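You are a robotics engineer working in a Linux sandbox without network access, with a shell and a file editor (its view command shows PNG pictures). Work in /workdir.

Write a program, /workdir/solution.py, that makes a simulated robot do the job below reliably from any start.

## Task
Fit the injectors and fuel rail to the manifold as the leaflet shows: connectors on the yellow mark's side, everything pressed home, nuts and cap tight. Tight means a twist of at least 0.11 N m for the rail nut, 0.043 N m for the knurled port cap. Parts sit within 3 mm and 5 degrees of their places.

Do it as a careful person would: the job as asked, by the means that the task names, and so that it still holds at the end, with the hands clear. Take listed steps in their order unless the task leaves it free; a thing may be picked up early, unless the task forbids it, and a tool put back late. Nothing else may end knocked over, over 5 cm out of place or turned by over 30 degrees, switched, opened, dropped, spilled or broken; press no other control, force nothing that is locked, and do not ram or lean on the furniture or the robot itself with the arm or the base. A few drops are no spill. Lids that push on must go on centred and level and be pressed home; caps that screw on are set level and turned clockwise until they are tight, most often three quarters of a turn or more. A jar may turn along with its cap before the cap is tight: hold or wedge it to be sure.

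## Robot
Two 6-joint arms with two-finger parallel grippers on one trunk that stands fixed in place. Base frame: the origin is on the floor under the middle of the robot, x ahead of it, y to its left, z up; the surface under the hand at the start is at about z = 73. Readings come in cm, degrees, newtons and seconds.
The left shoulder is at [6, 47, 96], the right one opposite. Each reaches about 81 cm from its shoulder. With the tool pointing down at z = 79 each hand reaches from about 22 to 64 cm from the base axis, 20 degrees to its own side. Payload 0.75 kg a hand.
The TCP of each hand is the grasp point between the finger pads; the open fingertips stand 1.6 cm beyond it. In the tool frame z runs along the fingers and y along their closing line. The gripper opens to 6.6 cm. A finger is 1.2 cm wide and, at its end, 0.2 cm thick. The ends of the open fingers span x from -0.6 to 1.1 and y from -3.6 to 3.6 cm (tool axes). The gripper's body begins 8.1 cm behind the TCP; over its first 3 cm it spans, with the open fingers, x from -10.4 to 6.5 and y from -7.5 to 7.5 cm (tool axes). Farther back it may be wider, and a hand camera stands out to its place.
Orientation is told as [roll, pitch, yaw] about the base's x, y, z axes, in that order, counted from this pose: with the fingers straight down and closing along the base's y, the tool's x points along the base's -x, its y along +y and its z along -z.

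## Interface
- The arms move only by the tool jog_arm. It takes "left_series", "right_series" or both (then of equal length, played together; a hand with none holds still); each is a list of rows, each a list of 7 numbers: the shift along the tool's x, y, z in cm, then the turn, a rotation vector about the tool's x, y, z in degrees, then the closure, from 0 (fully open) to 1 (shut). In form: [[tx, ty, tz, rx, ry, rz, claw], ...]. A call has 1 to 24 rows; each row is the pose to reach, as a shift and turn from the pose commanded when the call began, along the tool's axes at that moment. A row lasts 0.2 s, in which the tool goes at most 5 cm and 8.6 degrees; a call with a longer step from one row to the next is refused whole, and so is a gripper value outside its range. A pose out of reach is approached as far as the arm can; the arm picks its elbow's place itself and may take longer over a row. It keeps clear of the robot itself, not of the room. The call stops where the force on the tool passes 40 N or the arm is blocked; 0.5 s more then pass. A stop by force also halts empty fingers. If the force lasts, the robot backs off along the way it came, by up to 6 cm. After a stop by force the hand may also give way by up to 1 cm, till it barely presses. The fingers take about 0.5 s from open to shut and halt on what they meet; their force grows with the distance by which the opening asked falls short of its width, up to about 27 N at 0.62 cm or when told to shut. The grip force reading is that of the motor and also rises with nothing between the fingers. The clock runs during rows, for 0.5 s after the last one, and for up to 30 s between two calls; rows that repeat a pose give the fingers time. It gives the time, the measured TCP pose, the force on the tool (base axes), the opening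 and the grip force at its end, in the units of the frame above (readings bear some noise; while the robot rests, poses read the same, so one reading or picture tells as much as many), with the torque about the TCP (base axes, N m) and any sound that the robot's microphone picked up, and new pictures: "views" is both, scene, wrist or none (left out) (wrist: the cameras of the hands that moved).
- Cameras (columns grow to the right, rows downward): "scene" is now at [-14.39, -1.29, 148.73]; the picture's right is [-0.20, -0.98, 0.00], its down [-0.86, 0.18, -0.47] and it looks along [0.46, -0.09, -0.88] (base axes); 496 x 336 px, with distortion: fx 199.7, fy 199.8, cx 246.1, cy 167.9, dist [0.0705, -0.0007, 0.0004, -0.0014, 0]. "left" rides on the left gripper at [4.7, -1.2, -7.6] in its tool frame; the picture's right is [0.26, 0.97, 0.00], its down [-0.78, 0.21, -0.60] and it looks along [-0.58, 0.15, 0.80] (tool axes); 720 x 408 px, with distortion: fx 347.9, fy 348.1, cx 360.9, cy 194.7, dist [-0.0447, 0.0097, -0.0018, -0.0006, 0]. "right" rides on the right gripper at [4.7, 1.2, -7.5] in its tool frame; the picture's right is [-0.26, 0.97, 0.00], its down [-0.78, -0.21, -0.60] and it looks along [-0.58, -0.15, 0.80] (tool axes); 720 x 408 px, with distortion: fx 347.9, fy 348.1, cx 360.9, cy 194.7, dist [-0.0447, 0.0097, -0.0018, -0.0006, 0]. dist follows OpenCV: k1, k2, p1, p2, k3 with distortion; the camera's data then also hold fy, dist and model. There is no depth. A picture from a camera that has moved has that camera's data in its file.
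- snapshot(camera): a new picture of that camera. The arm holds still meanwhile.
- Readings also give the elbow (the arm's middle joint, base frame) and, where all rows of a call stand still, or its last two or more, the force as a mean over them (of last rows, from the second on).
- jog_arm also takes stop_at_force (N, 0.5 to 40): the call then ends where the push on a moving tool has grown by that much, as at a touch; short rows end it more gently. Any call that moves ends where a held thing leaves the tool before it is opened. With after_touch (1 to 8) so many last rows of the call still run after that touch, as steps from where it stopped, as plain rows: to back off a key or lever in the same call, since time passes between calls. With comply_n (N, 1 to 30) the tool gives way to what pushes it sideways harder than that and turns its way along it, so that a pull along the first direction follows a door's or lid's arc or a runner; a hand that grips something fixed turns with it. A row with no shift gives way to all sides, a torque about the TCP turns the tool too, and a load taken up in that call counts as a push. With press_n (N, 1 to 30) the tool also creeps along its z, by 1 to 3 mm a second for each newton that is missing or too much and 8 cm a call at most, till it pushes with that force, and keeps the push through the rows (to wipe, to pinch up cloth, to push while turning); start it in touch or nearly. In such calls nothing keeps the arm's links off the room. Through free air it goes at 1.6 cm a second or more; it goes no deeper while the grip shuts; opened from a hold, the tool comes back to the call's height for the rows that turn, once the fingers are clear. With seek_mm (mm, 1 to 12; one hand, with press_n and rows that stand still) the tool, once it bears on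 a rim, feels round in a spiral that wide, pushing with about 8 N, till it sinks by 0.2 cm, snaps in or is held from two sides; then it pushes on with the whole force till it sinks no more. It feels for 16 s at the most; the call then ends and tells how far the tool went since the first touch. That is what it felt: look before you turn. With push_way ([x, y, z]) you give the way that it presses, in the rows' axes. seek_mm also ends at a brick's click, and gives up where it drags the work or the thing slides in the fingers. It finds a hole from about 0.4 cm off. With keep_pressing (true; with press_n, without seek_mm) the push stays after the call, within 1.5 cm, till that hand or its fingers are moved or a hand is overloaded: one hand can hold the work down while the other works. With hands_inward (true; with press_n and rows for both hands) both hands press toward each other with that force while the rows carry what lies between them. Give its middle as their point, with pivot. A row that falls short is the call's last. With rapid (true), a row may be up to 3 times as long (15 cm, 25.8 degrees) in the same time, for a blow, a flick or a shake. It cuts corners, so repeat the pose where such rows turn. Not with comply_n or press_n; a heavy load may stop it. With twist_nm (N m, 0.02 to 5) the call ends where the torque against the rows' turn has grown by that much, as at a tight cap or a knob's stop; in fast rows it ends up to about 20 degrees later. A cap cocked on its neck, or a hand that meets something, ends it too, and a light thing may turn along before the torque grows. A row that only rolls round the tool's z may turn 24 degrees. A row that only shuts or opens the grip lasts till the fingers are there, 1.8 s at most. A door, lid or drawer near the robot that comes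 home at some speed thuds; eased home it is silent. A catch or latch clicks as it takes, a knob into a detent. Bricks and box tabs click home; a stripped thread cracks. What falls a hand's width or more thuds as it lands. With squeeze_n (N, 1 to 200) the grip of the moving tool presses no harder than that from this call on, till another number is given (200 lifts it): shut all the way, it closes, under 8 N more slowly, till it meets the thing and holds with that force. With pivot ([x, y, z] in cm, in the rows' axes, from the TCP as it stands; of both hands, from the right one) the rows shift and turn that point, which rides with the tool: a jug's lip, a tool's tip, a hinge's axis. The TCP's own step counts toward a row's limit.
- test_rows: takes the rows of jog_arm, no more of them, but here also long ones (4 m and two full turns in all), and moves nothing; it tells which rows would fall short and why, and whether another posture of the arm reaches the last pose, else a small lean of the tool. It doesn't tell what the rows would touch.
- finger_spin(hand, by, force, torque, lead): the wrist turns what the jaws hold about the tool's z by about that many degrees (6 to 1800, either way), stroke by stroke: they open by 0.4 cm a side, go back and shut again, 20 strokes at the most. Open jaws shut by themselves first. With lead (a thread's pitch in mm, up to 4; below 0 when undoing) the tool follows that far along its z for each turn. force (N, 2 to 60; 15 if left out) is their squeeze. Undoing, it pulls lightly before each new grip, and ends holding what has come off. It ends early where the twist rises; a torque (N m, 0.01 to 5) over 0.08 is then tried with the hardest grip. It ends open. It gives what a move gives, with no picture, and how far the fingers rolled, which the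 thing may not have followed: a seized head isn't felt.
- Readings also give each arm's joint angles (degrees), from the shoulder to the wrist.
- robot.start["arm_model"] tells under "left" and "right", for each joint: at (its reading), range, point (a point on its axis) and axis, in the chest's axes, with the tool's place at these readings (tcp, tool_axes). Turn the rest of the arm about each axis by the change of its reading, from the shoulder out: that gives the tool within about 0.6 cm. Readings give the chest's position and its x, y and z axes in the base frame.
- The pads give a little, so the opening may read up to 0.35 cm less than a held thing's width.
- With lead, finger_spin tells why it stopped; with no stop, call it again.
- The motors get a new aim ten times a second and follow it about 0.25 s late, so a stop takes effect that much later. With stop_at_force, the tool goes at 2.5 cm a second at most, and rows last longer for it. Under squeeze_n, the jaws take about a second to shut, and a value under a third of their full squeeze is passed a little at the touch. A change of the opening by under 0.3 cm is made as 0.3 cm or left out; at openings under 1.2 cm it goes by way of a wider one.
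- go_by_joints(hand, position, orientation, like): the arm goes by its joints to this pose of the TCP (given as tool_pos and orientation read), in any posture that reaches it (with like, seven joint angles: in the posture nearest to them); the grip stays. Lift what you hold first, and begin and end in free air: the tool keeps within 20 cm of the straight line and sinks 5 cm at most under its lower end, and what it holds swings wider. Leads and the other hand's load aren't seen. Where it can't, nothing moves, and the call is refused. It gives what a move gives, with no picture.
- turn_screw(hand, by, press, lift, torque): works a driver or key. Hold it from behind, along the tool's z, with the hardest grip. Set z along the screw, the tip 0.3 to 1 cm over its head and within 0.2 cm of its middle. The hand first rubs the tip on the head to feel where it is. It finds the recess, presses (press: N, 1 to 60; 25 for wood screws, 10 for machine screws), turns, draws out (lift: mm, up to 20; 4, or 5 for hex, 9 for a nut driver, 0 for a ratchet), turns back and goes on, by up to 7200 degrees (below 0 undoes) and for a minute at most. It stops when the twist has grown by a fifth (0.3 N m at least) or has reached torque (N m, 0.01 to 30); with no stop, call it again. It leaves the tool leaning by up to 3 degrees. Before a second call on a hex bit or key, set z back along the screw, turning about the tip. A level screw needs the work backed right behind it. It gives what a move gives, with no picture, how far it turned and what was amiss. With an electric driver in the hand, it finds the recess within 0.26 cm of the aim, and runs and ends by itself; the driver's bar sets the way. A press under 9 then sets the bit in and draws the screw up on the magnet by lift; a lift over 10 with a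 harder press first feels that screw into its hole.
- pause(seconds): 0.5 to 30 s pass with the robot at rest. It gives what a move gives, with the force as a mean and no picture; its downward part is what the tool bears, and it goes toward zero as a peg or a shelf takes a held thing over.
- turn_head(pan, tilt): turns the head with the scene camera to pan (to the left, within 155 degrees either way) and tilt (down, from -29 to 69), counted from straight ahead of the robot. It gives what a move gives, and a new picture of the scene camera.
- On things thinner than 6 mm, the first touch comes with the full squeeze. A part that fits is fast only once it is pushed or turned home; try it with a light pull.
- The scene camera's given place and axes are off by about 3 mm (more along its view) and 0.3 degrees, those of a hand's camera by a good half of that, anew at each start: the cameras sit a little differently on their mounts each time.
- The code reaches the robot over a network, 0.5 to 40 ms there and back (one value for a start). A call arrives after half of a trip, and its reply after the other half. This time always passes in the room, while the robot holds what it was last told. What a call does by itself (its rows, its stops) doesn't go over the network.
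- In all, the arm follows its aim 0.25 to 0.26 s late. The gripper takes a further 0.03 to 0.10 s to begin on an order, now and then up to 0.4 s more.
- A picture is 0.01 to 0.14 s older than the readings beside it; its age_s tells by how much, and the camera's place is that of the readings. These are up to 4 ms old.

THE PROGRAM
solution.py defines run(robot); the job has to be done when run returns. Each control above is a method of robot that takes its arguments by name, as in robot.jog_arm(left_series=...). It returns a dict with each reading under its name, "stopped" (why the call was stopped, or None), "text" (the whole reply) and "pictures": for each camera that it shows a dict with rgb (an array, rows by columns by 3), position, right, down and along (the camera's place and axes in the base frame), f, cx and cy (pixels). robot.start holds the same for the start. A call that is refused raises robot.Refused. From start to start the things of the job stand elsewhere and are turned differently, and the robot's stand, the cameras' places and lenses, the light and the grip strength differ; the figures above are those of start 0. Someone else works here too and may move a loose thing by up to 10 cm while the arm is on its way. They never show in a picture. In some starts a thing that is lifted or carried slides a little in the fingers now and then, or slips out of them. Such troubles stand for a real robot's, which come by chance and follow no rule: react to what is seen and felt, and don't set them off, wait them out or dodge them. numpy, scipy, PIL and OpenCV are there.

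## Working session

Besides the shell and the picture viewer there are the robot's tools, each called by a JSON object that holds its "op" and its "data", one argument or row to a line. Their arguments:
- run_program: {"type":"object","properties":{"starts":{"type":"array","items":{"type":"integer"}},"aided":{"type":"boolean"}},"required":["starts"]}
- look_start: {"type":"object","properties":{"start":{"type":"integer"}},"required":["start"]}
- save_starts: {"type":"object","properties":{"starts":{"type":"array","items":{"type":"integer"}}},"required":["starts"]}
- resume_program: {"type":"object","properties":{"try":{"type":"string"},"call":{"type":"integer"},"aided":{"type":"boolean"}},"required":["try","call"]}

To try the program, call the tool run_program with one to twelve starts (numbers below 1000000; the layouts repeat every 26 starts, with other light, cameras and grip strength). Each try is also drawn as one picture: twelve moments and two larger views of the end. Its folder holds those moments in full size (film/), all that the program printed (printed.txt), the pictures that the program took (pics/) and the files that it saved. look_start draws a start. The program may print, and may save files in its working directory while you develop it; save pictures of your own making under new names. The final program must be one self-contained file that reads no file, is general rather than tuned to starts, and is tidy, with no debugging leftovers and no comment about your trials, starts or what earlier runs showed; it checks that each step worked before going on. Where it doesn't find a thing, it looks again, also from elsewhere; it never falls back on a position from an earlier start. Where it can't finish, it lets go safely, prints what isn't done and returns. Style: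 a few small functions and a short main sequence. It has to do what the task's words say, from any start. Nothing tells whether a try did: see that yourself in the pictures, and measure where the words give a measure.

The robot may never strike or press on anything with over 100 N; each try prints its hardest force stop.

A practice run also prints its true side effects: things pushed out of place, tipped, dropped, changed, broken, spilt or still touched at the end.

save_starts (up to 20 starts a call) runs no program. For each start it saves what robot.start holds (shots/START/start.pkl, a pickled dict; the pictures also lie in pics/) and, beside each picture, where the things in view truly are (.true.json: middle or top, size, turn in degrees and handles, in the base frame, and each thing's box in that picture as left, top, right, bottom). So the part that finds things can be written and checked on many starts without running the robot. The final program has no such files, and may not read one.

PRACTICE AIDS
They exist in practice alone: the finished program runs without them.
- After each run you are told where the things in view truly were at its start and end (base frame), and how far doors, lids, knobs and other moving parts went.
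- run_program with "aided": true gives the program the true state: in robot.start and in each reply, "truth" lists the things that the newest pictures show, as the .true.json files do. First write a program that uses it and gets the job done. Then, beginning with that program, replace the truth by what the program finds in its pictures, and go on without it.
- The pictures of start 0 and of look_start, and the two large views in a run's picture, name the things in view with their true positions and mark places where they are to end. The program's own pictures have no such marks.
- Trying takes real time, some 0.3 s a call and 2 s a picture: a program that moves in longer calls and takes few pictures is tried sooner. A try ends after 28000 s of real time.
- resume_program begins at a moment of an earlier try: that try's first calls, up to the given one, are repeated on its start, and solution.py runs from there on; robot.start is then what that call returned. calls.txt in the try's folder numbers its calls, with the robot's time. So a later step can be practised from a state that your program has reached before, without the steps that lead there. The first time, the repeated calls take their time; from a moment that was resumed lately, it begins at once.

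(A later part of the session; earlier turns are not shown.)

```bash
cd /workdir; wc -l src/*; cat src/a_geometry.py src/b_shapes.py
```

```text
  105 src/a_geometry.py
  235 src/b_shapes.py
  212 src/c_vision.py
  277 src/d_kinds.py
  345 src/e_arm.py
  158 src/f_bench.py
  155 src/g_plan.py
  340 src/h_handle.py
  110 src/i_steps.py
 1937 total
"""Fit seals, injectors, spacers, rail, nuts, regulator and cap to the manifold.

Lengths are in cm and angles in degrees. A pose is a 4 x 4 matrix, and most helpers take
whole stacks of them. Every part is found by fitting a model of it to the pictures.
"""
from contextlib import suppress
from dataclasses import dataclass
from functools import cached_property, lru_cache, partial
from itertools import islice, product
from typing import Callable

import cv2
import numpy as np
from scipy.optimize import least_squares
from scipy.spatial.transform import Rotation

TABLE = 73.0
UP = np.array([0.0, 0.0, 1.0])
EYE = np.eye(4)
RANDOM = np.random.default_rng(0)


class Trouble(Exception):
    """A step did not work out."""


# ---------------------------------------------------------------- poses

def unit(v):
    return v / np.linalg.norm(v, axis=-1, keepdims=True)


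def at(*place):
    """A shift, given as x, y, z or as one array of points."""
    p = np.asarray(place[0], float) if len(place) == 1 else np.stack(np.broadcast_arrays(*place), -1)
    T = np.tile(EYE, p.shape[:-1] + (1, 1))
    T[..., :3, 3] = p
    return T


def lifted(height, T):
    return at(0, 0, height) @ T


def turn(vector):
    """A turn, given as a rotation vector."""
    vector = np.asarray(vector, float)
    T = at(np.zeros(vector.shape))
    R = Rotation.from_rotvec(vector.reshape(-1, 3), degrees=True).as_matrix()
    T[..., :3, :3] = R.reshape(vector.shape + (3,))
    return T


def rx(angle):
    return turn(np.multiply.outer(angle, (1, 0, 0)))


def ry(angle):
    return turn(np.multiply.outer(angle, (0, 1, 0)))


def rz(angle):
    return turn(np.multiply.outer(angle, (0, 0, 1)))


def inv(T):
    return np.linalg.inv(T)


def carry(T, points):
    return np.asarray(points, float) @ np.swapaxes(T[..., :3, :3], -1, -2) + \
        (T[..., None, :3, 3] if np.ndim(points) > 1 else T[..., :3, 3])


def twist(x, pivot=(0, 0, 0)):
    """A turn by x[:3] about the pivot, then a shift by x[3:]."""
    return at(pivot + x[..., 3:]) @ turn(x[..., :3]) @ at(np.negative(pivot))


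def rotation_of(T):
    return Rotation.from_matrix(T[..., :3, :3]).as_rotvec(degrees=True)


def yaw_of(T):
    return np.degrees(np.arctan2(T[..., 1, 0], T[..., 0, 0]))


def tilt_of(T):
    return np.degrees(np.arccos(np.clip(T[..., 2, 2], -1, 1)))


def apart(a, b):
    return np.linalg.norm(np.subtract(a, b), axis=-1)


def score_of(fit):
    return fit[1]


def grid(*axes):
    """All combinations of the given values, one column for each."""
    return np.array(list(product(*axes)), float).T


DOWN = ry(180)


# ---------------------------------------------------------------- models of the things

class Shape:
    """Coloured cylinders and boxes, with the edges that they show in a picture."""

    def __init__(self, step, bore=0.0):
        self.step, self.bore = step, bore       # the spacing of points; the radius of a hole along z
        self.solids, self.lines, self.flanks = [], [], []

    def spread(self, length, least=2):
        n = max(least, round(length / self.step))
        return (np.arange(n) + 0.5) / n

    def line(self, a, b):
        t = self.spread(apart(a, b))
        self.lines.append((a + np.outer(t, b - a), np.tile(unit(b - a), (len(t), 1))))

    def circle(self, T, radius):
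        around = T @ rz(360 * self.spread(6.3 * radius, 12))
        self.lines.append((carry(around, (radius, 0, 0)), around[:, :3, 1]))

    def cylinder(self, colour, radius, z0, z1, T=EYE, rims=(0, 1), flanks=True):
        self.solids.append((colour, T @ at(0, 0, (z0 + z1) / 2), np.array([radius, radius, (z1 - z0) / 2]), True))
        for end in rims:
            self.circle(T @ at(0, 0, (z0, z1)[end]), radius)
        if flanks:
            along = T @ at(0, 0, z0 + (z1 - z0) * self.spread(z1 - z0))
            self.flanks.append((along[:, :3, 3], T[:3, 2], radius))

    def box(self, colour, low, high, T=EYE, edges=(0, 1, 2)):
        """A box that shows its edges along the given axes."""
        self.solids.append((colour, T @ at(np.add(low, high) / 2), np.subtract(high, low) / 2, False))
        corners = carry(T, list(product(*zip(low, high))))
        for i, bit in product(range(8), (4 >> axis for axis in edges)):
            if not i & bit:
                self.line(corners[i], corners[i + bit])

    def chamfered_box(self, colour, low, high, T, chamfer):
        for inset in chamfer * (1 - np.eye(3)):
            self.box(colour, low + inset, high - inset, T, np.flatnonzero(inset))

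    def distance(self, points):
        """Distance of points from the surface, negative inside."""
        best, columns = np.inf, points.reshape(-1, 3).T.copy()
        for _, T, half, is_round in self.solids:
            p = np.abs(T[:3, :3].T @ (columns - T[:3, 3:]))
            d = [np.sqrt(p[0] ** 2 + p[1] ** 2), p[2]] - half[1:, None] if is_round else p - half[:, None]
            best = np.minimum(best, np.sqrt((np.maximum(d, 0) ** 2).sum(0)) + np.minimum(d.max(0), 0))
        return best.reshape(points.shape[:-1])

    def hides(self, points, eye, grow=-0.03):
        """Which of the points the shape hides from the eye."""
        hidden = np.zeros(points.shape[:-1], bool)
        for _, T, half, is_round in self.solids:
            half = half + grow
            p, d = (points - T[:3, 3]) @ T[:3, :3], (eye - points) @ T[:3, :3] + 1e-9
            a, b = (-half - p) / d, (half - p) / d
            enter, leave = np.minimum(a, b).max(-1), np.maximum(a, b).min(-1)
            if is_round:
                A, B = (d[..., :2] ** 2).sum(-1), (p * d)[..., :2].sum(-1)
                root = np.sqrt(np.maximum(B * B - A * ((p[..., :2] ** 2).sum(-1) - half[0] ** 2), 0))
                enter, leave = np.maximum(enter, (-B - root) / A), np.minimum(leave, (root - B) / A)
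            enter, leave = np.maximum(enter, 0), np.minimum(leave, 1)
            if self.bore:
                ends = p[..., :2] + d[..., :2] * np.array([enter, leave])[..., None]
                leave = leave * (np.linalg.norm(ends, axis=-1).max(0) > self.bore + 0.01)
            hidden |= enter < leave
        return hidden

    def edges(self, eye):
        """Points on the edges seen from the eye, and the edges' directions."""
        lines = list(self.lines)
        for (middle, axis, radius), sign in product(self.flanks, (1, -1)):
            out = eye - middle[0] - axis * (axis @ (eye - middle[0]))
            k = min(radius / np.linalg.norm(out), 1)
            offset = radius * (k * unit(out) + sign * np.sqrt(1 - k * k) * np.cross(axis, unit(out)))
            lines.append((middle + offset, np.tile(axis, (len(middle), 1))))
        points, ways = map(np.concatenate, zip(*lines))
        seen = ~self.hides(points, eye)
        return points[seen], ways[seen]

    @cached_property
    def skin(self):
        """Points all over the surface, with their normals and colours."""
        points, normals, colours = [], [], []
        for colour, T, half, is_round in self.solids:
            faces = half.prod() / half
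            n = int(8 * faces.sum() / self.step ** 2) + 8
            p, normal = RANDOM.uniform(-1, 1, (n, 3)), np.eye(3)[RANDOM.choice(3, n, p=faces / faces.sum())]
            normal *= np.sign(p)
            p = np.where(normal != 0, normal, p)
            if is_round:
                p[:, :2] = unit(p[:, :2]) * np.abs(p[:, :2]).max(1, keepdims=True)
                normal[:, :2] = p[:, :2] * (normal[:, 2:] == 0)
            points.append(carry(T, p * half))
            normals.append(normal @ T[:3, :3].T)
            colours.append(np.full(n, list(COLOURS).index(colour)))
        points, normals, colours = map(np.concatenate, (points, normals, colours))
        outside = (self.distance(points + 0.02 * normals) > 0) & (apart(points[:, :2], 0) >= self.bore)
        keep = RANDOM.permutation(np.flatnonzero(outside))
        return points[keep], normals[keep], colours[keep]

    @cached_property
    def hulls(self):
        """The corners of each solid."""
        rim = np.concatenate([carry(rz(np.arange(0, 360, 30)), (1, 0, z)) for z in (-1, 1)])
        cube = grid(*[(-1, 1)] * 3).T
        return [carry(T, half * (rim if is_round else cube)) for _, T, half, is_round in self.solids]

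    @cached_property
    def corners(self):
        return np.concatenate(self.hulls)

    @cached_property
    def bounds(self):
        return self.corners.min(0), self.corners.max(0)

    @cached_property
    def middle(self):
        return np.mean(self.bounds, 0)


PORTS = at(0, np.array([-12, -4, 4, 12]), 0)
STUDS = at(4.2, np.array([-8, 8]), 0)
PORT_TOP, POST_TOP, STUD_TOP = 4.33, 8.97, 13.25
RAIL_TOP, RAIL_END = 3.3, 14.3


def manifold_shape():
    s = Shape(0.4)
    s.box("grey", (-3.4, -16.33, 0), (11.38, 16.33, 0.75))
    s.box("light", (-2.04, -15.55, 0.75), (2.19, 15.55, 2.45))
    s.box("yellow", (-2.06, -2.42, 1.6), (-1.08, 2.42, 2.47))
    s.cylinder("light", 2.2, -13.4, 13.4, at(9.21, 0, 2.67) @ rx(90))
    for port in PORTS:
        s.cylinder("light", 1.47, 2.45, PORT_TOP, port)
        s.circle(port @ at(0, 0, PORT_TOP), 1.02)
        s.cylinder("light", 1.7, 2.19, 9.21, port @ at(0, 0, 2.33) @ ry(90), rims=())
    for stud in STUDS:
        s.cylinder("light", 1.2, 0.75, POST_TOP, stud, rims=(1,))
        s.cylinder("grey", 0.38, POST_TOP, STUD_TOP, stud)
    for x, y in product((-2.42, 10.75), (-15.54, 15.54)):
        s.cylinder("light", 0.49, 0.75, 0.98, at(x, y, 0), rims=(1,), flanks=False)
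    return s


def rail_shape():
    s = Shape(0.3)
    s.box("red", (-1.1, -15.8, 1.4), (1.1, 15.8, RAIL_TOP - 0.3))
    s.box("red", (-0.83, -15.55, 1.1), (0.83, 15.55, RAIL_TOP))
    for port in PORTS:
        s.cylinder("red", 1.05, 0, 1.2, port, rims=(0,))
    for stud in STUDS:
        s.box("red", (-3.37, -1.2, RAIL_TOP - 0.5), (1.2, 1.2, RAIL_TOP), stud)
        s.circle(stud @ at(0, 0, RAIL_TOP), 0.43)
    s.cylinder("red", 1.08, RAIL_TOP, 4.5, at(0, -RAIL_END, 0))
    s.circle(at(0, -RAIL_END, 4.5), 0.8)
    s.cylinder("brass", 0.7, RAIL_TOP, 3.7, at(0, RAIL_END, 0))
    s.cylinder("brass", 0.38, 3.7, 4.7, at(0, RAIL_END, 0))
    s.cylinder("grey", 0.33, 15.8, 17.55, at(0, 0, 2.3) @ rx(-90))
    return s


def injector_shape():
    s = Shape(0.15)
    s.cylinder("grey", 0.43, 0, 1.75, rims=(0,))
    s.cylinder("grey", 0.82, 1.75, 3.14, rims=(0,))
    s.cylinder("glossy", 0.83, 3.14, 5.3)
    s.cylinder("glossy", 0.516, 5.3, 6.9, rims=())
    s.cylinder("glossy", 0.455, 6.9, 7.0, rims=(1,), flanks=False)
    s.cylinder("blue", 0.53, 6.18, 6.56, flanks=False)
    s.cylinder("blue", 0.66, 6.26, 6.48, rims=(), flanks=False)
    s.circle(at(0, 0, 6.37), 0.688)
    s.chamfered_box("green", (-2.82, -0.85, -0.535), (-0.42, 0.85, 0.535), at(0, 0, 3.9) @ ry(20), 0.16)
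    return s


def regulator_shape():
    s = Shape(0.2)
    s.cylinder("grey", 0.52, 0, 1.3, rims=(0,))
    s.cylinder("dark", 0.66, 0.3, 0.56)
    s.cylinder("brass", 1.81, 1.3, 3.55)
    s.cylinder("brass", 2.07, 2.27, 2.53)
    s.cylinder("brass", 1.3, 3.55, 4.05, rims=(1,), flanks=False)
    s.cylinder("brass", 0.24, 4.05, 5.15)
    return s


def ring_shape(colour, radius, height, bore):
    s = Shape(0.12, bore)
    s.cylinder(colour, radius, 0, height)
    for z, flare in ((0, 0.06), (0.09, 0), (height - 0.09, 0), (height, 0.06)):
        s.circle(at(0, 0, z), bore + flare)
    return s


def nut_shape():
    s = Shape(0.12, 0.43)
    s.cylinder("brass", 0.91, 0, 0.08)
    s.cylinder("brass", 0.76, 0.08, 0.92, rims=(1,))
    s.cylinder("grey", 0.64, 0.92, 1.01, rims=(1,), flanks=False)
    for z in (0.05, 0.97):
        s.circle(at(0, 0, z), s.bore)
    return s


def cap_shape():
    s = Shape(0.12)
    s.cylinder("dark", 0.77, 0, 1.42)
    s.cylinder("glossy", 0.72, 1.42, 1.45, rims=(), flanks=False)
    s.circle(EYE, 0.4)
    return s


def board_shape():
    s = Shape(0.4)
    s.box("wood", (-2.6, -12.25, 0), (2.6, 12.25, 2.35))
    return s


def leaflet_shape(height=28.2):
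    """The front of a tent card; its origin is under the middle of the front edge."""
    s = Shape(1.0)
    s.box("white", (0, -21, 0), (0.2, 21, height), ry(20))
    return s


def with_table(s, front, side, back):
    """The shape with a strip of the table before it and at either side."""
    s.box("table", (front - 3, -side, 0), (front, side, 0.01), edges=())
    for y in (-side - 5, side):
        s.box("table", (front, y, 0), (back, y + 5, 0.01), edges=())
    return s
```

```bash
cd /workdir; cat src/c_vision.py src/d_kinds.py
```

```text
# ---------------------------------------------------------------- pictures

# Each colour as ranges of log(red / green), log(blue / green) and log brightness against the table.
COLOURS = {
    "table": ((-0.9, -0.1), (0.1, 0.6), (-0.95, 0.4)),
    "light": ((-0.1, 0.15), (-0.2, 0.08), (-0.25, 2)),
    "white": ((-0.1, 0.15), (-0.2, 0.08), (-0.1, 2)),
    "grey": ((-0.11, 0.2), (-0.2, 0.1), (-1.2, 2)),
    "dark": ((-0.6, 0.25), (-0.2, 0.5), (-4, -0.6)),
    "glossy": ((-0.11, 0.2), (-0.2, 0.12), (-4, 0.5)),
    "red": ((0.45, 3), (-0.15, 0.4), (-4, 1)),
    "orange": ((0.45, 2), (-1.2, -0.12), (-2.5, 1)),
    "brass": ((-0.1, 0.4), (-2, -0.2), (-2, 2)),
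    "wood": ((0.05, 0.35), (-0.6, -0.15), (-1, 1)),
    "yellow": ((-0.05, 0.35), (-3, -0.35), (-0.6, 2)),
    "green": ((-2, -0.2), (-0.8, -0.05), (-2.5, 1)),
    "blue": ((-3, -0.4), (0.4, 2), (-1.6, 0.2)),
}
TABLE_TINT = np.array([0.82, 1.0, 1.21])


class View:
    """A picture with its camera's pose, and a mask of what the robot's own fingers leave free."""

    def __init__(self, picture):
        self.rgb = picture["rgb"]
        self.focus, self.centre = np.array([picture["f"], picture["fy"]]), np.array([picture["cx"], picture["cy"]])
        self.dist = np.array(picture["dist"], float)
        self.pose = at(picture["position"])
        axes = np.transpose([picture["right"], picture["down"], picture["along"]])
        self.pose[:3, :3] = Rotation.from_matrix(axes).as_matrix()
        self.free = np.ones(self.rgb.shape[:2], np.uint8)

    @property
    def eye(self):
        return self.pose[:3, 3]

    @property
    @lru_cache(6)
    def smooth(self):
        return cv2.GaussianBlur(np.float32(255 * np.linspace(0, 1, 256) ** 0.8)[self.rgb], (0, 0), 0.8)

    @property
    @lru_cache(3)
    def edge_maps(self):
        """For each of eight directions, a blurred map of the edges across it."""
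        gx, gy = cv2.Sobel(self.smooth, -1, 1, 0) / 8, cv2.Sobel(self.smooth, -1, 0, 1) / 8
        xx, xy, yy = (np.einsum("ijk,ijk->ij", a, b) for a, b in ((gx, gx), (gx, gy), (gy, gy)))
        slopes = [np.sqrt(np.abs(c * c * xx + 2 * c * s * xy + s * s * yy))
                  for c, s in np.float32(rz(np.arange(8) * 22.5)[:, :2, 0])]
        edges = np.maximum(slopes - 1.5 * np.roll(slopes, 4, 0), 0)
        maps = [cv2.GaussianBlur(edge / (edge + 4) * self.free, (0, 0), 2.5) for edge in edges]
        return np.array([near - cv2.blur(near, (31, 31)) for near in maps])

    @cached_property
    def colours(self):
        """For each pixel, one bit for each colour that it has."""
        rgb = cv2.GaussianBlur(self.rgb.astype(np.float32), (0, 0), 0.7) + 4
        r, g, b = rgb.transpose(2, 0, 1)
        table = (b > 1.25 * r) & (g > 1.05 * r) & (b > 1.05 * g) & (b > 70) & (self.free > 0)
        tint = np.median(rgb[table], 0) if table.sum() > 3000 else 140 * TABLE_TINT
        r, g, b = np.log(rgb * np.float32(TABLE_TINT / tint)).transpose(2, 0, 1)
        hues = np.dstack([r - g, b - g, g])
        return sum(np.uint16(cv2.inRange(hues, *zip(*ranges)) & 1) << k for k, ranges in enumerate(COLOURS.values()))

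    def shows(self, colour):
        return np.uint8(self.colours >> list(COLOURS).index(colour) & 1)

    def project(self, points):
        p = (points - self.eye) @ self.pose[:3, :3]
        x, y = np.moveaxis(np.clip(p[..., :2] / np.maximum(p[..., 2:], 0.2), -2, 2), -1, 0)
        k1, k2, p1, p2, _ = self.dist
        r = x * x + y * y
        k = 1 + k1 * r + k2 * r * r + 2 * (p1 * y + p2 * x)
        return np.stack([x * k + p2 * r, y * k + p1 * r], -1) * self.focus + self.centre

    def on_level(self, pixels, z):
        """Where the rays through the pixels reach this height."""
        flat = cv2.undistortPoints(((pixels - self.centre) / self.focus).reshape(-1, 1, 2), np.eye(3), self.dist)
        rays = np.c_[flat[:, 0], np.ones(len(flat))] @ self.pose[:3, :3].T
        return self.eye + rays * (z - self.eye[2]) / np.minimum(rays[:, 2:], -1e-3)

    def cells(self, pixels):
        """Row and column of each pixel, and whether it is free to see."""
        size = np.array(self.free.shape[::-1])
        u, v = np.moveaxis(np.clip(pixels + 0.5, 0, size - 1).astype(int), -1, 0)
        return v, u, (self.free[v, u] > 0) & ((pixels > 2) & (pixels < size - 3)).all(-1)

    def sees(self, points):
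        return self.cells(self.project(points))[2]

    def without(self, hulls, T):
        """The mask of free pixels, less the outlines of these convex bodies at this pose."""
        free = self.free.copy()
        for corners in hulls:
            outline = cv2.convexHull(self.project(carry(T, corners)).round().astype(np.int32))
            cv2.fillPoly(free, [outline], 0)
            cv2.polylines(free, [outline], True, 0, 5)
        return free

    def outline(self, shape, T, blockers=(), anywhere=False):
        """The shape's visible edge points, their pixels and the edges' normals in the picture."""
        points, ways = shape.edges(carry(inv(T), self.eye))
        points, ways = carry(T, points), ways @ T[:3, :3].T
        pixels = self.project(points)
        tangents = self.project(points + 0.01 * ways) - pixels
        length = np.linalg.norm(tangents, axis=1) * apart(points, self.eye) * 100 / self.focus[0]
        seen = (self.cells(pixels)[2] | anywhere) & (length > 0.1 + np.arange(len(points)) * 0.5 % 0.81)
        seen[seen] = ~hidden(points[seen], self.eye, blockers)
        return points[seen], pixels[seen], unit(tangents[seen])[:, ::-1] * (1, -1)

    def steps(self, pixels, normals, reach):
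        """Offsets and strengths of the colour steps met along each normal."""
        offsets = np.arange(-reach - 1, reach + 1.1, 0.5)
        profile, image = 0, self.smooth
        for aside in (-1.2, 0, 1.2):
            start = pixels + aside * normals[:, ::-1] * (1, -1)
            line = (start[:, None] + normals[:, None] * offsets[:, None]).astype(np.float32)
            profile = profile + cv2.remap(image, line, None, cv2.INTER_LINEAR, borderMode=cv2.BORDER_REPLICATE)
        slope = np.linalg.norm(profile[:, 2:] - profile[:, :-2], axis=2) / 5.2
        before, here, after = slope[:, :-2], slope[:, 1:-1], slope[:, 2:]
        peak = (here >= before) & (here > after) & (here > 2)
        nudge = 0.25 * (before - after) / np.minimum(before - 2 * here + after, -1e-6)
        return offsets[2:-2] + np.where(peak, nudge, 0), np.where(peak, here / (here + 6), 0)

    def flow(self, points, pivot):
        """How far the points move in the picture for each unit of a twist about the pivot."""
        moved = carry(twist(0.01 * np.eye(6), pivot), points)
        return np.moveaxis(self.project(moved) - self.project(points), 0, -1) * 100


def hidden(points, eye, things, grow=-0.03):
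    result = np.zeros(len(points), bool)
    for thing in things:
        back = inv(thing.pose)
        result |= thing.shape.hides(carry(back, points), carry(back, eye), grow)
    return result


def fit_edges(views, shape, T, doubt, pivot=None, blockers=(), reaches=(8, 4, 3)):
    """Move the shape's edges onto those in the pictures; gives the pose and the share that matches.

    doubt tells how far the pose may be off, in degrees and cm: one figure each, or three.
    """
    pivot = carry(T, shape.middle) if pivot is None else pivot
    prior, x = np.diag(np.repeat(doubt, 6 // len(doubt)) ** -2.0), np.zeros(6)
    for reach in reaches:
        found = []
        for view in views:
            points, pixels, normals = view.outline(shape, twist(x, pivot) @ T, blockers)
            if len(points) > 5:
                flow = np.einsum("ni,nij->nj", normals, view.flow(points, pivot + x[3:]))
                found.append((*view.steps(pixels, normals, reach), flow))
        if not found:
            return T, 0.0
        offsets, strengths, flow = map(np.concatenate, zip(*found))
        dx = np.zeros(6)
        for blur in np.geomspace(reach / 2, max(reach / 5, 0.7), 6):
            weights = strengths * np.exp(-0.5 * ((offsets - (flow @ dx)[:, None]) / blur) ** 2)
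            total = weights.sum(1)
            match = total / (total + 0.15)
            pull = flow.T * match / (4 * blur ** 2)
            dx = np.linalg.solve(pull @ flow + prior, pull @ ((weights * offsets).sum(1) / (total + 1e-9)) - prior @ x)
        x += dx
    return twist(x, pivot) @ T, match.sum() / max(len(match), 40)


def edge_scores(view, shape, poses):
    """How well the shape's edges match the picture at each of many poses near the first."""
    points, _, normals = view.outline(shape, poses[0], anywhere=True)
    pick = RANDOM.permutation(len(points))[:400]
    bins = np.round(np.arctan2(normals[pick, 1], normals[pick, 0]) * 8 / np.pi).astype(int) % 8
    v, u, seen = view.cells(view.project(carry(poses @ inv(poses[0]), points[pick])))
    return (view.edge_maps[bins, v, u] * seen).sum(1) / (len(pick) + 20)


def colour_scores(views, shape, poses, exact=False):
    """How well the shape's colours fill its outline, and end there, at each pose: from -1 to 1.

    Only an exact score takes account of how the shape hides itself.
    """
    points, normals, colours = (a[:1200 if exact else 240] for a in shape.skin)
    total = count = 0
    for view in views:
        eyes = carry(inv(poses), view.eye)[:, None]
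        facing = (unit(eyes - points) * normals).sum(-1)
        rim = (np.abs(facing) < 0.2) & (colours > 0)
        weights = np.where(rim, 0.6, np.maximum(facing, 0))
        halo = max(1.5 * shape.step, 2.5 * apart(eyes[0, 0], points[0]) / view.focus[0])
        probes = points + halo * rim[..., None] * normals
        if exact:
            weights = weights * ~shape.hides(probes + rim[..., None] * (probes - eyes), eyes)
        v, u, seen = view.cells(view.project(carry(poses, probes)))
        bits = view.colours[v, u]
        match = (bits >> colours & 1) - ((bits & 1) == (colours > 0))
        total += (weights * seen * match * np.where(rim, -1, 1)).sum(1)
        count += (weights * np.maximum(seen, 0.1 if exact else 0.5)).sum(1)
    return total / count


def search(views, shape, poses, doubt, floor=TABLE):
    """Start from many poses and breed the one whose colours match best, above the floor."""
    for scale in (1, 0.7, 0.5, 0.3, 0.2, 0.1):
        sunk = np.maximum(floor - 0.1 - carry(poses, shape.corners)[..., 2].min(1), 0)
        scores = colour_scores(views, shape, poses) - 0.5 * sunk
        best = poses[np.argsort(-scores)[:15]]
        parents = np.repeat(best, 15, 0)
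        x = RANDOM.normal(size=(len(parents), 6)) * np.repeat(doubt, 6 // len(doubt)) * scale
        poses = np.concatenate([best, twist(x, carry(parents, shape.middle)) @ parents])
    return best[0], scores.max()


# ---------------------------------------------------------------- the kinds of things, and where they are

PAD_X, TIP_Z = 0.37, 1.65       # middle of the fingertips' edge, in the tool frame
SLACK = 1.0     # how much wider than a thing the fingers open


def hold(frame, width, below=9, depth=0.45, sides=(0,), risk=0, is_spare=False):
    """The grips that pinch a thing squarely across the z axis of a frame.

    The fingertips reach past the frame's origin by at most depth, and along its axis by at most below.
    Spare grips only serve to move the thing on the table.
    """
    pitch, roll, side = grid(np.arange(0, 151, 7.5), (0, 180), sides)
    sin, cos = np.sin(np.radians(pitch)), np.cos(np.radians(pitch))
    deep = np.clip((below - 0.5 * sin) / np.maximum(cos, 0.1), 0.2, depth)
    grips = np.recarray(len(pitch), [("pose", float, (4, 4)), ("width", float), ("risk", float), ("is_spare", bool)])
    grips.pose = frame @ rz(side) @ ry(-pitch) @ DOWN @ rz(roll) @ at(-PAD_X, 0, deep - TIP_Z)
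    grips.width, grips.risk, grips.is_spare = width, risk, is_spare
    return grips


@dataclass(eq=False)
class Kind:
    name: str
    shape: Shape
    colour: str                 # the colour by which it is spotted
    count: int = 1
    rests: tuple = (EYE,)       # the ways it can lie on the table; it is put down in one of the first two
    holds: tuple = ()
    squeeze: float = 200
    is_round: bool = True

    @cached_property
    def size(self):
        return apart(*self.shape.bounds)

    @cached_property
    def patch(self):
        """Points on the part of the surface that has the telling colour."""
        points, _, colours = self.shape.skin
        return points[colours == list(COLOURS).index(self.colour)]

    @cached_property
    def grips(self):
        return self.keeping_clear(self.holds)

    def keeping_clear(self, holds):
        """Those grips of the holds in which the open hand keeps clear of the thing itself."""
        grips = np.concatenate(holds).view(np.recarray)
        gaps = np.zeros(len(grips))
        for width in set(grips.width):
            alike, (points, radii) = grips.width == width, hand_balls(width + SLACK)
            gaps[alike] = (self.shape.distance(carry(grips.pose[alike], points)) - radii).min(1)
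        return grips[gaps > -0.12]

    def strewn(self, n, rests=None):
        """So many poses at rest on the table, about the origin, turned at random."""
        rests = np.array(self.rests if rests is None else rests) @ at(-self.shape.middle * UP)
        rests = at(0, 0, TABLE - carry(rests, self.shape.corners)[..., 2].min(1)) @ rests
        return rz(RANDOM.uniform(0, 360, n)) @ RANDOM.choice(rests, n)


TWO_WAYS, THREE_WAYS = (EYE, rx(90)), (EYE, rx(90), rx(180))
MANIFOLD = Kind("manifold", manifold_shape(), "yellow")
LEAFLET = Kind("leaflet", leaflet_shape(), "white")
BOARD = Kind("board", board_shape(), "wood")
RAIL = Kind("rail", rail_shape(), "red", 1, ry((0, -90)),
            [hold(at(0, y, z), 2.2, depth=0.8, sides=(90, -90), risk=abs(y) / 4 + 1.5 * (z - 1.4))
             for y in range(-4, 5) for z in (1.4, 2.1, 2.5)]
            + [hold(at(0, y, 2.2) @ ry(roll + skew), 2.2, depth=depth, sides=(90, -90),
                    risk=abs(y) / 4 + abs(skew) / 8, is_spare=True)
               for y, skew, (roll, depth) in product((-3, 0, 3), (-13, 0, 13), ((0, 1), (90, 0.5), (180, 1)))],
            is_round=False)
BRACKETS = [hold(stud @ at(x, 0, 3.05), 2.4, depth=depth, sides=(180,))
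            for stud in STUDS for x, depth in ((0, 0.9), (-0.5, 0.4))]
REGULATOR = Kind("regulator", regulator_shape(), "brass", 1, rx((78, 107, 90, 45, 135, 0)),
                 [hold(at(0, 0, 2.4), 4.15, depth=0.9)])
INJECTOR = Kind("injector", injector_shape(), "green", 4, (*rx((90, -90) * 2) @ rz((0, 0, -40, 40)), ry(-62), EYE),
                [hold(at(0, 0, 6.3), 1.25, sides=range(0, 360, 15)),
                 hold(at(0, 0, 2.45), 1.65, depth=0.35, sides=np.r_[75:106:15, 255:286:15], is_spare=True),
                 hold(at(0, 0, 0.8), 0.85, depth=0.3, sides=np.r_[60:121:15, 240:301:15], is_spare=True),
                 hold(at(-1.88, 0, 4.6) @ ry(110), 1.1, depth=0.35, sides=(90, -90), is_spare=True)],
                is_round=False)
SEAL = Kind("seal", ring_shape("orange", 0.925, 1.1, 0.49), "orange", 4, TWO_WAYS,
            [hold(at(0, 0, 0.85), 1.85, 0.38)], squeeze=4)
SPACER = Kind("spacer", ring_shape("light", 0.9, 2.5, 0.43), "light", 2, TWO_WAYS, [hold(at(0, 0, 1.7), 1.8)])
NUT = Kind("nut", nut_shape(), "brass", 2, THREE_WAYS, [hold(at(0, 0, 0.68), 1.5, 0.42)])
CAP = Kind("cap", cap_shape(), "glossy", 1, THREE_WAYS, [hold(at(0, 0, 1.0), 1.55, 0.6)])
LOOSE = (RAIL, BOARD, REGULATOR, INJECTOR, SEAL, SPACER, NUT, CAP)


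@dataclass(eq=False)
class Thing:
    kind: Kind
    pose: np.ndarray
    fitted: bool = False
    setbacks: int = 0

    @property
    def shape(self):
        return self.kind.shape

    @property
    def middle(self):
        return carry(self.pose, self.shape.middle)


def base_plate():
    s = Shape(10)
    s.box("dark", (-30, -70, TABLE), (18, 70, 83.2))
    s.box("dark", (-30, -70, TABLE), (12, 70, 104))
    return Thing(Kind("base", s, "dark"), EYE, True)


def clearance(things, points, radii, cap=3.0, floor=TABLE):
    """The least gap, up to cap, between the table or the things and each set of balls."""
    if len(points) > 500:
        return np.concatenate([clearance(things, half, radii, cap, floor) for half in np.array_split(points, 2)])
    gaps = np.minimum(points[..., 2] - floor, cap + radii)
    columns = np.moveaxis(points, -1, 0).copy()
    low, high = columns - (cap + radii), columns + (cap + radii)
    for thing in things:
        corners = carry(thing.pose, thing.shape.corners)[..., None, None]
        near = ((high > corners.min(0)) & (low < corners.max(0))).all(0)
        if near.any():
            gaps[near] = np.minimum(gaps[near], thing.shape.distance(carry(inv(thing.pose), points[near])))
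    return (gaps - radii).min(-1)


def share_of(colour, views, masks, points):
    """For each set of points, the share of their sightings that has this colour."""
    total = count = 0
    for view, mask in zip(views, masks):
        v, u, seen = view.cells(view.project(points))
        weights = seen * mask[v, u] / apart(points, view.eye) * 40
        total += (weights * cv2.dilate(view.shows(colour), np.ones((5, 5)))[v, u]).mean(-1)
        count += weights.mean(-1)
    return total / (count + 0.5)


def spots(kind, views, things):
    """Places where the pictures agree on a new patch of the kind's colour, the surest first."""
    telling = kind in (INJECTOR, SEAL, RAIL)
    known = [t for t in things if not telling or t.kind in (kind, LEAFLET)]
    masks = [np.all([view.free] + [view.without(t.shape.hulls, t.pose) for t in known], 0) for view in views]
    heights = TABLE + np.arange(0.5, 16 if kind is RAIL else 9 if telling else 4, 0.35)
    places, area = [], len(kind.patch) * kind.shape.step ** 2 / 4
    for view, mask in zip(views, masks):
        _, _, stats, middles = cv2.connectedComponentsWithStats(view.shows(kind.colour) * mask)
        rays = np.stack([view.on_level(middles, z) for z in heights], 1)
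        size = stats[:, cv2.CC_STAT_AREA] * (apart(rays[:, 0], view.eye) / view.focus[0]) ** 2 / area
        places.append(rays[(size > 0.12) & (size < 3) & (np.abs(rays[:, 0, :2] - (54, 0)) < (31, 70)).all(1)])
    places = np.concatenate(places)
    sure = share_of(kind.colour, views, masks, places[:, :, None]) - 0.01 * (heights - TABLE)
    places, sure = places[np.arange(len(places)), sure.argmax(1)], sure.max(1)
    ring = carry(rz(np.arange(0, 360, 30)), (min(kind.size, 6), 0, 0))
    sure *= np.minimum(2 * share_of("table", views, masks, places[:, None] * (1, 1, 0) + TABLE * UP + ring) + 0.4 * telling, 1)
    while len(places) and sure.max() > 0.25:
        near = apart(places, places[sure.argmax()]) < 0.4 * kind.size + 0.6
        yield np.average(places[near], 0, np.maximum(sure[near], 0) ** 4)
        places, sure = places[~near], sure[~near]


def best_views(views, place, size, things):
    """The few pictures that show most of what is at this place."""
    around = place + RANDOM.uniform((-1, -1, 0), (1, 1, 0.3), (40, 3)) * size / 3
    worth = np.array([(v.sees(around) & ~hidden(around, v.eye, things)).mean() ** 3 / (apart(v.eye, place) + 15)
                      for v in views])
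    return [views[k] for k in np.argsort(-worth)[:4] if worth[k] > 0.2 * worth.max()]


def best_of_groups(views, shape, groups, count):
    """The pose whose edges match best in each of the best groups of like poses."""
    scores = np.array([sum(edge_scores(view, shape, poses) for view in views[:2]) for poses in groups])
    return [groups[k, scores[k].argmax()] for k in np.argsort(-scores.max(1))[:count]]


def resting_fits(kind, views, place, things):
    """For each way of resting with the telling patch near this place, the poses whose edges match best."""
    heights, steps = np.arange(0, 6, 0.25), np.linspace(-0.1, 0.1, 9) * kind.size
    column = place * (1, 1, 0) + np.outer(TABLE + heights + 0.1, UP)
    ground = heights[np.argmax(clearance(things, column[:, None], np.zeros(1)) > 0)]
    shifts = at(place * (1, 1, 0) + grid(steps, steps, {0, ground}).T)
    for rest in kind.rests:
        yaws = np.arange(0, 360, 360 if kind.is_round and abs(rest[2, 2]) > 0.99 else 70 / kind.size)
        T = kind.strewn(1, [rest])
        groups = shifts @ rz(yaws)[:, None] @ at(-carry(T, kind.patch.mean(0)) * (1, 1, 0)) @ T
        yield from best_of_groups(views, kind.shape, groups, 2)


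def look_alikes(kind, views, T):
    """Poses that are easily mistaken for this one."""
    if kind is RAIL:
        roll, flip = grid(range(0, 360, 30), (0, 180))
        shifts = at(grid((0, -0.3, 0.3), np.fft.fftfreq(56) * 14, (2.2, 1.9, 2.5)).T)
        return best_of_groups(views, kind.shape, T @ shifts @ (rz(flip) @ ry(roll) @ at(0, 0, -2.2))[:, None], 4)
    return T @ rz((-36, -24, -12, 12, 24, 36)) if kind is INJECTOR else []


def locate(kind, views, place, things):
    """The pose and the score of a thing of this kind whose telling patch is seen near the place."""
    views, n, spread = best_views(views, place, kind.size, things), 1000, 0.06 * kind.size + 0.1
    if not views:
        return EYE, -1.0
    doubts = np.array([(0.4, 0.4, 8, spread, spread, 0.1), (15, 15, 10, spread, spread, spread)])
    starts = []
    for leaning in (0,) if kind is BOARD else (0, 1):
        poses = kind.strewn(n)
        aside = place - carry(poses, kind.patch.mean(0)) + RANDOM.normal(size=(n, 3)) * spread
        starts.append((search(views, kind.shape, at(aside * (1, 1, leaning)) @ poses, doubts[leaning])[0], leaning))
    if kind.size < 10:
        starts += [(T, 0) for T in resting_fits(kind, views, carry(starts[0][0], kind.patch.mean(0)), things)]

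    def refined(T, leaning):
        T, match = fit_edges(views, kind.shape, T, doubts[leaning] / 2, blockers=things, reaches=(6, 4, 3))
        usual = apart(T[2, :3], kind.rests[0][2, :3]) < 0.3 or kind.size > 5
        gaps = clearance(things, carry(T, [kind.shape.middle, *kind.shape.skin[0][:60]])[:, None], np.zeros(1))
        sunk = 0.4 * (kind is SEAL)     # it may lie crosswise in a port
        is_free = gaps[0] + sunk > 0.3 and np.mean(gaps + sunk < -0.4) < 0.15
        score = colour_scores(views, kind.shape, T[None], exact=True)[0]
        return T, score * match * (1 - 0.15 * leaning) * (1 if usual else 0.7) * is_free

    fits = sorted((refined(*start) for start in starts), key=score_of)[-3:]
    others = [refined(T, int(tilt_of(T) > 3)) for T in look_alikes(kind, views, fits[-1][0])]
    return max(fits + others + [refined(T, 1) for T, _ in fits], key=score_of)


def find(kind, views, things, mistakes=()):
    """Add the missing things of this kind as far as the pictures show them, the doubtful ones last."""
    def missing():
        return kind.count - sum(t.kind is kind for t in things)

    def add(T, score, least):
        new = Thing(kind, T)
        if missing() and score > least and all(apart(t.middle, new.middle) > 1.3 for t in [*things, *mistakes]):
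            things.append(new)

    fits = []
    for _ in range(2):
        for place in islice(spots(kind, views, things), missing() + 4) if missing() and views else ():
            if missing():
                fits.append(locate(kind, views, place, things))
                add(*fits[-1], 0.3)
    for fit in sorted(fits, key=score_of, reverse=True):
        add(*fit, 0.11)
    note("find", kind.name, "missing", missing(), np.array([f[1] for f in fits])) if fits else 0


def find_upright(views, shape, xs, ys):
    """Search the table for a big thing that roughly faces the robot; gives its pose and score."""
    x, y, yaw = grid(xs, ys, np.arange(-24, 25, 12))
    poses = at(x, y, TABLE) @ rz(yaw)
    scores = np.concatenate([colour_scores(views, shape, part) for part in np.array_split(poses, 10)])
    return search(views, shape, poses[np.argsort(-scores)[:200]], np.array((0.01, 0.01, 5, 1.2, 1.2, 0.01)))


def find_manifold(views):
    """The manifold's pose, and how well its edges match there."""
    shape, doubt = with_table(manifold_shape(), -3.4, 16.4, 11), (0.01, 0.01, 3, 1, 1, 0.01)
    poses = [find_upright(views, shape, np.arange(x, x + 9, 2), np.arange(-45, 46, 2.5))[0] for x in (28, 38, 48, 58)]
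    return max((fit_edges(views, MANIFOLD.shape, T, doubt, reaches=(5, 3)) for T in poses), key=score_of)


def find_table(view):
    """The least and the greatest x and y of the table top."""
    _, labels, stats, _ = cv2.connectedComponentsWithStats(view.shows("table"))
    pixels = np.argwhere(labels == 1 + stats[1:, cv2.CC_STAT_AREA].argmax())[:, ::-1]
    return np.percentile(view.on_level(pixels, TABLE)[:, :2], (3, 97), 0)


def find_leaflet(views, manifold):
    """The pose of the leaflet, which stands somewhere behind the manifold, and its score."""
    x, y, _ = manifold.pose[:3, 3]
    foot = with_table(leaflet_shape(2.5), 0, 21, 3)
    return find_upright(views, foot, x + np.arange(14, 36, 1.5), y + np.arange(-30, 31, 3))
```

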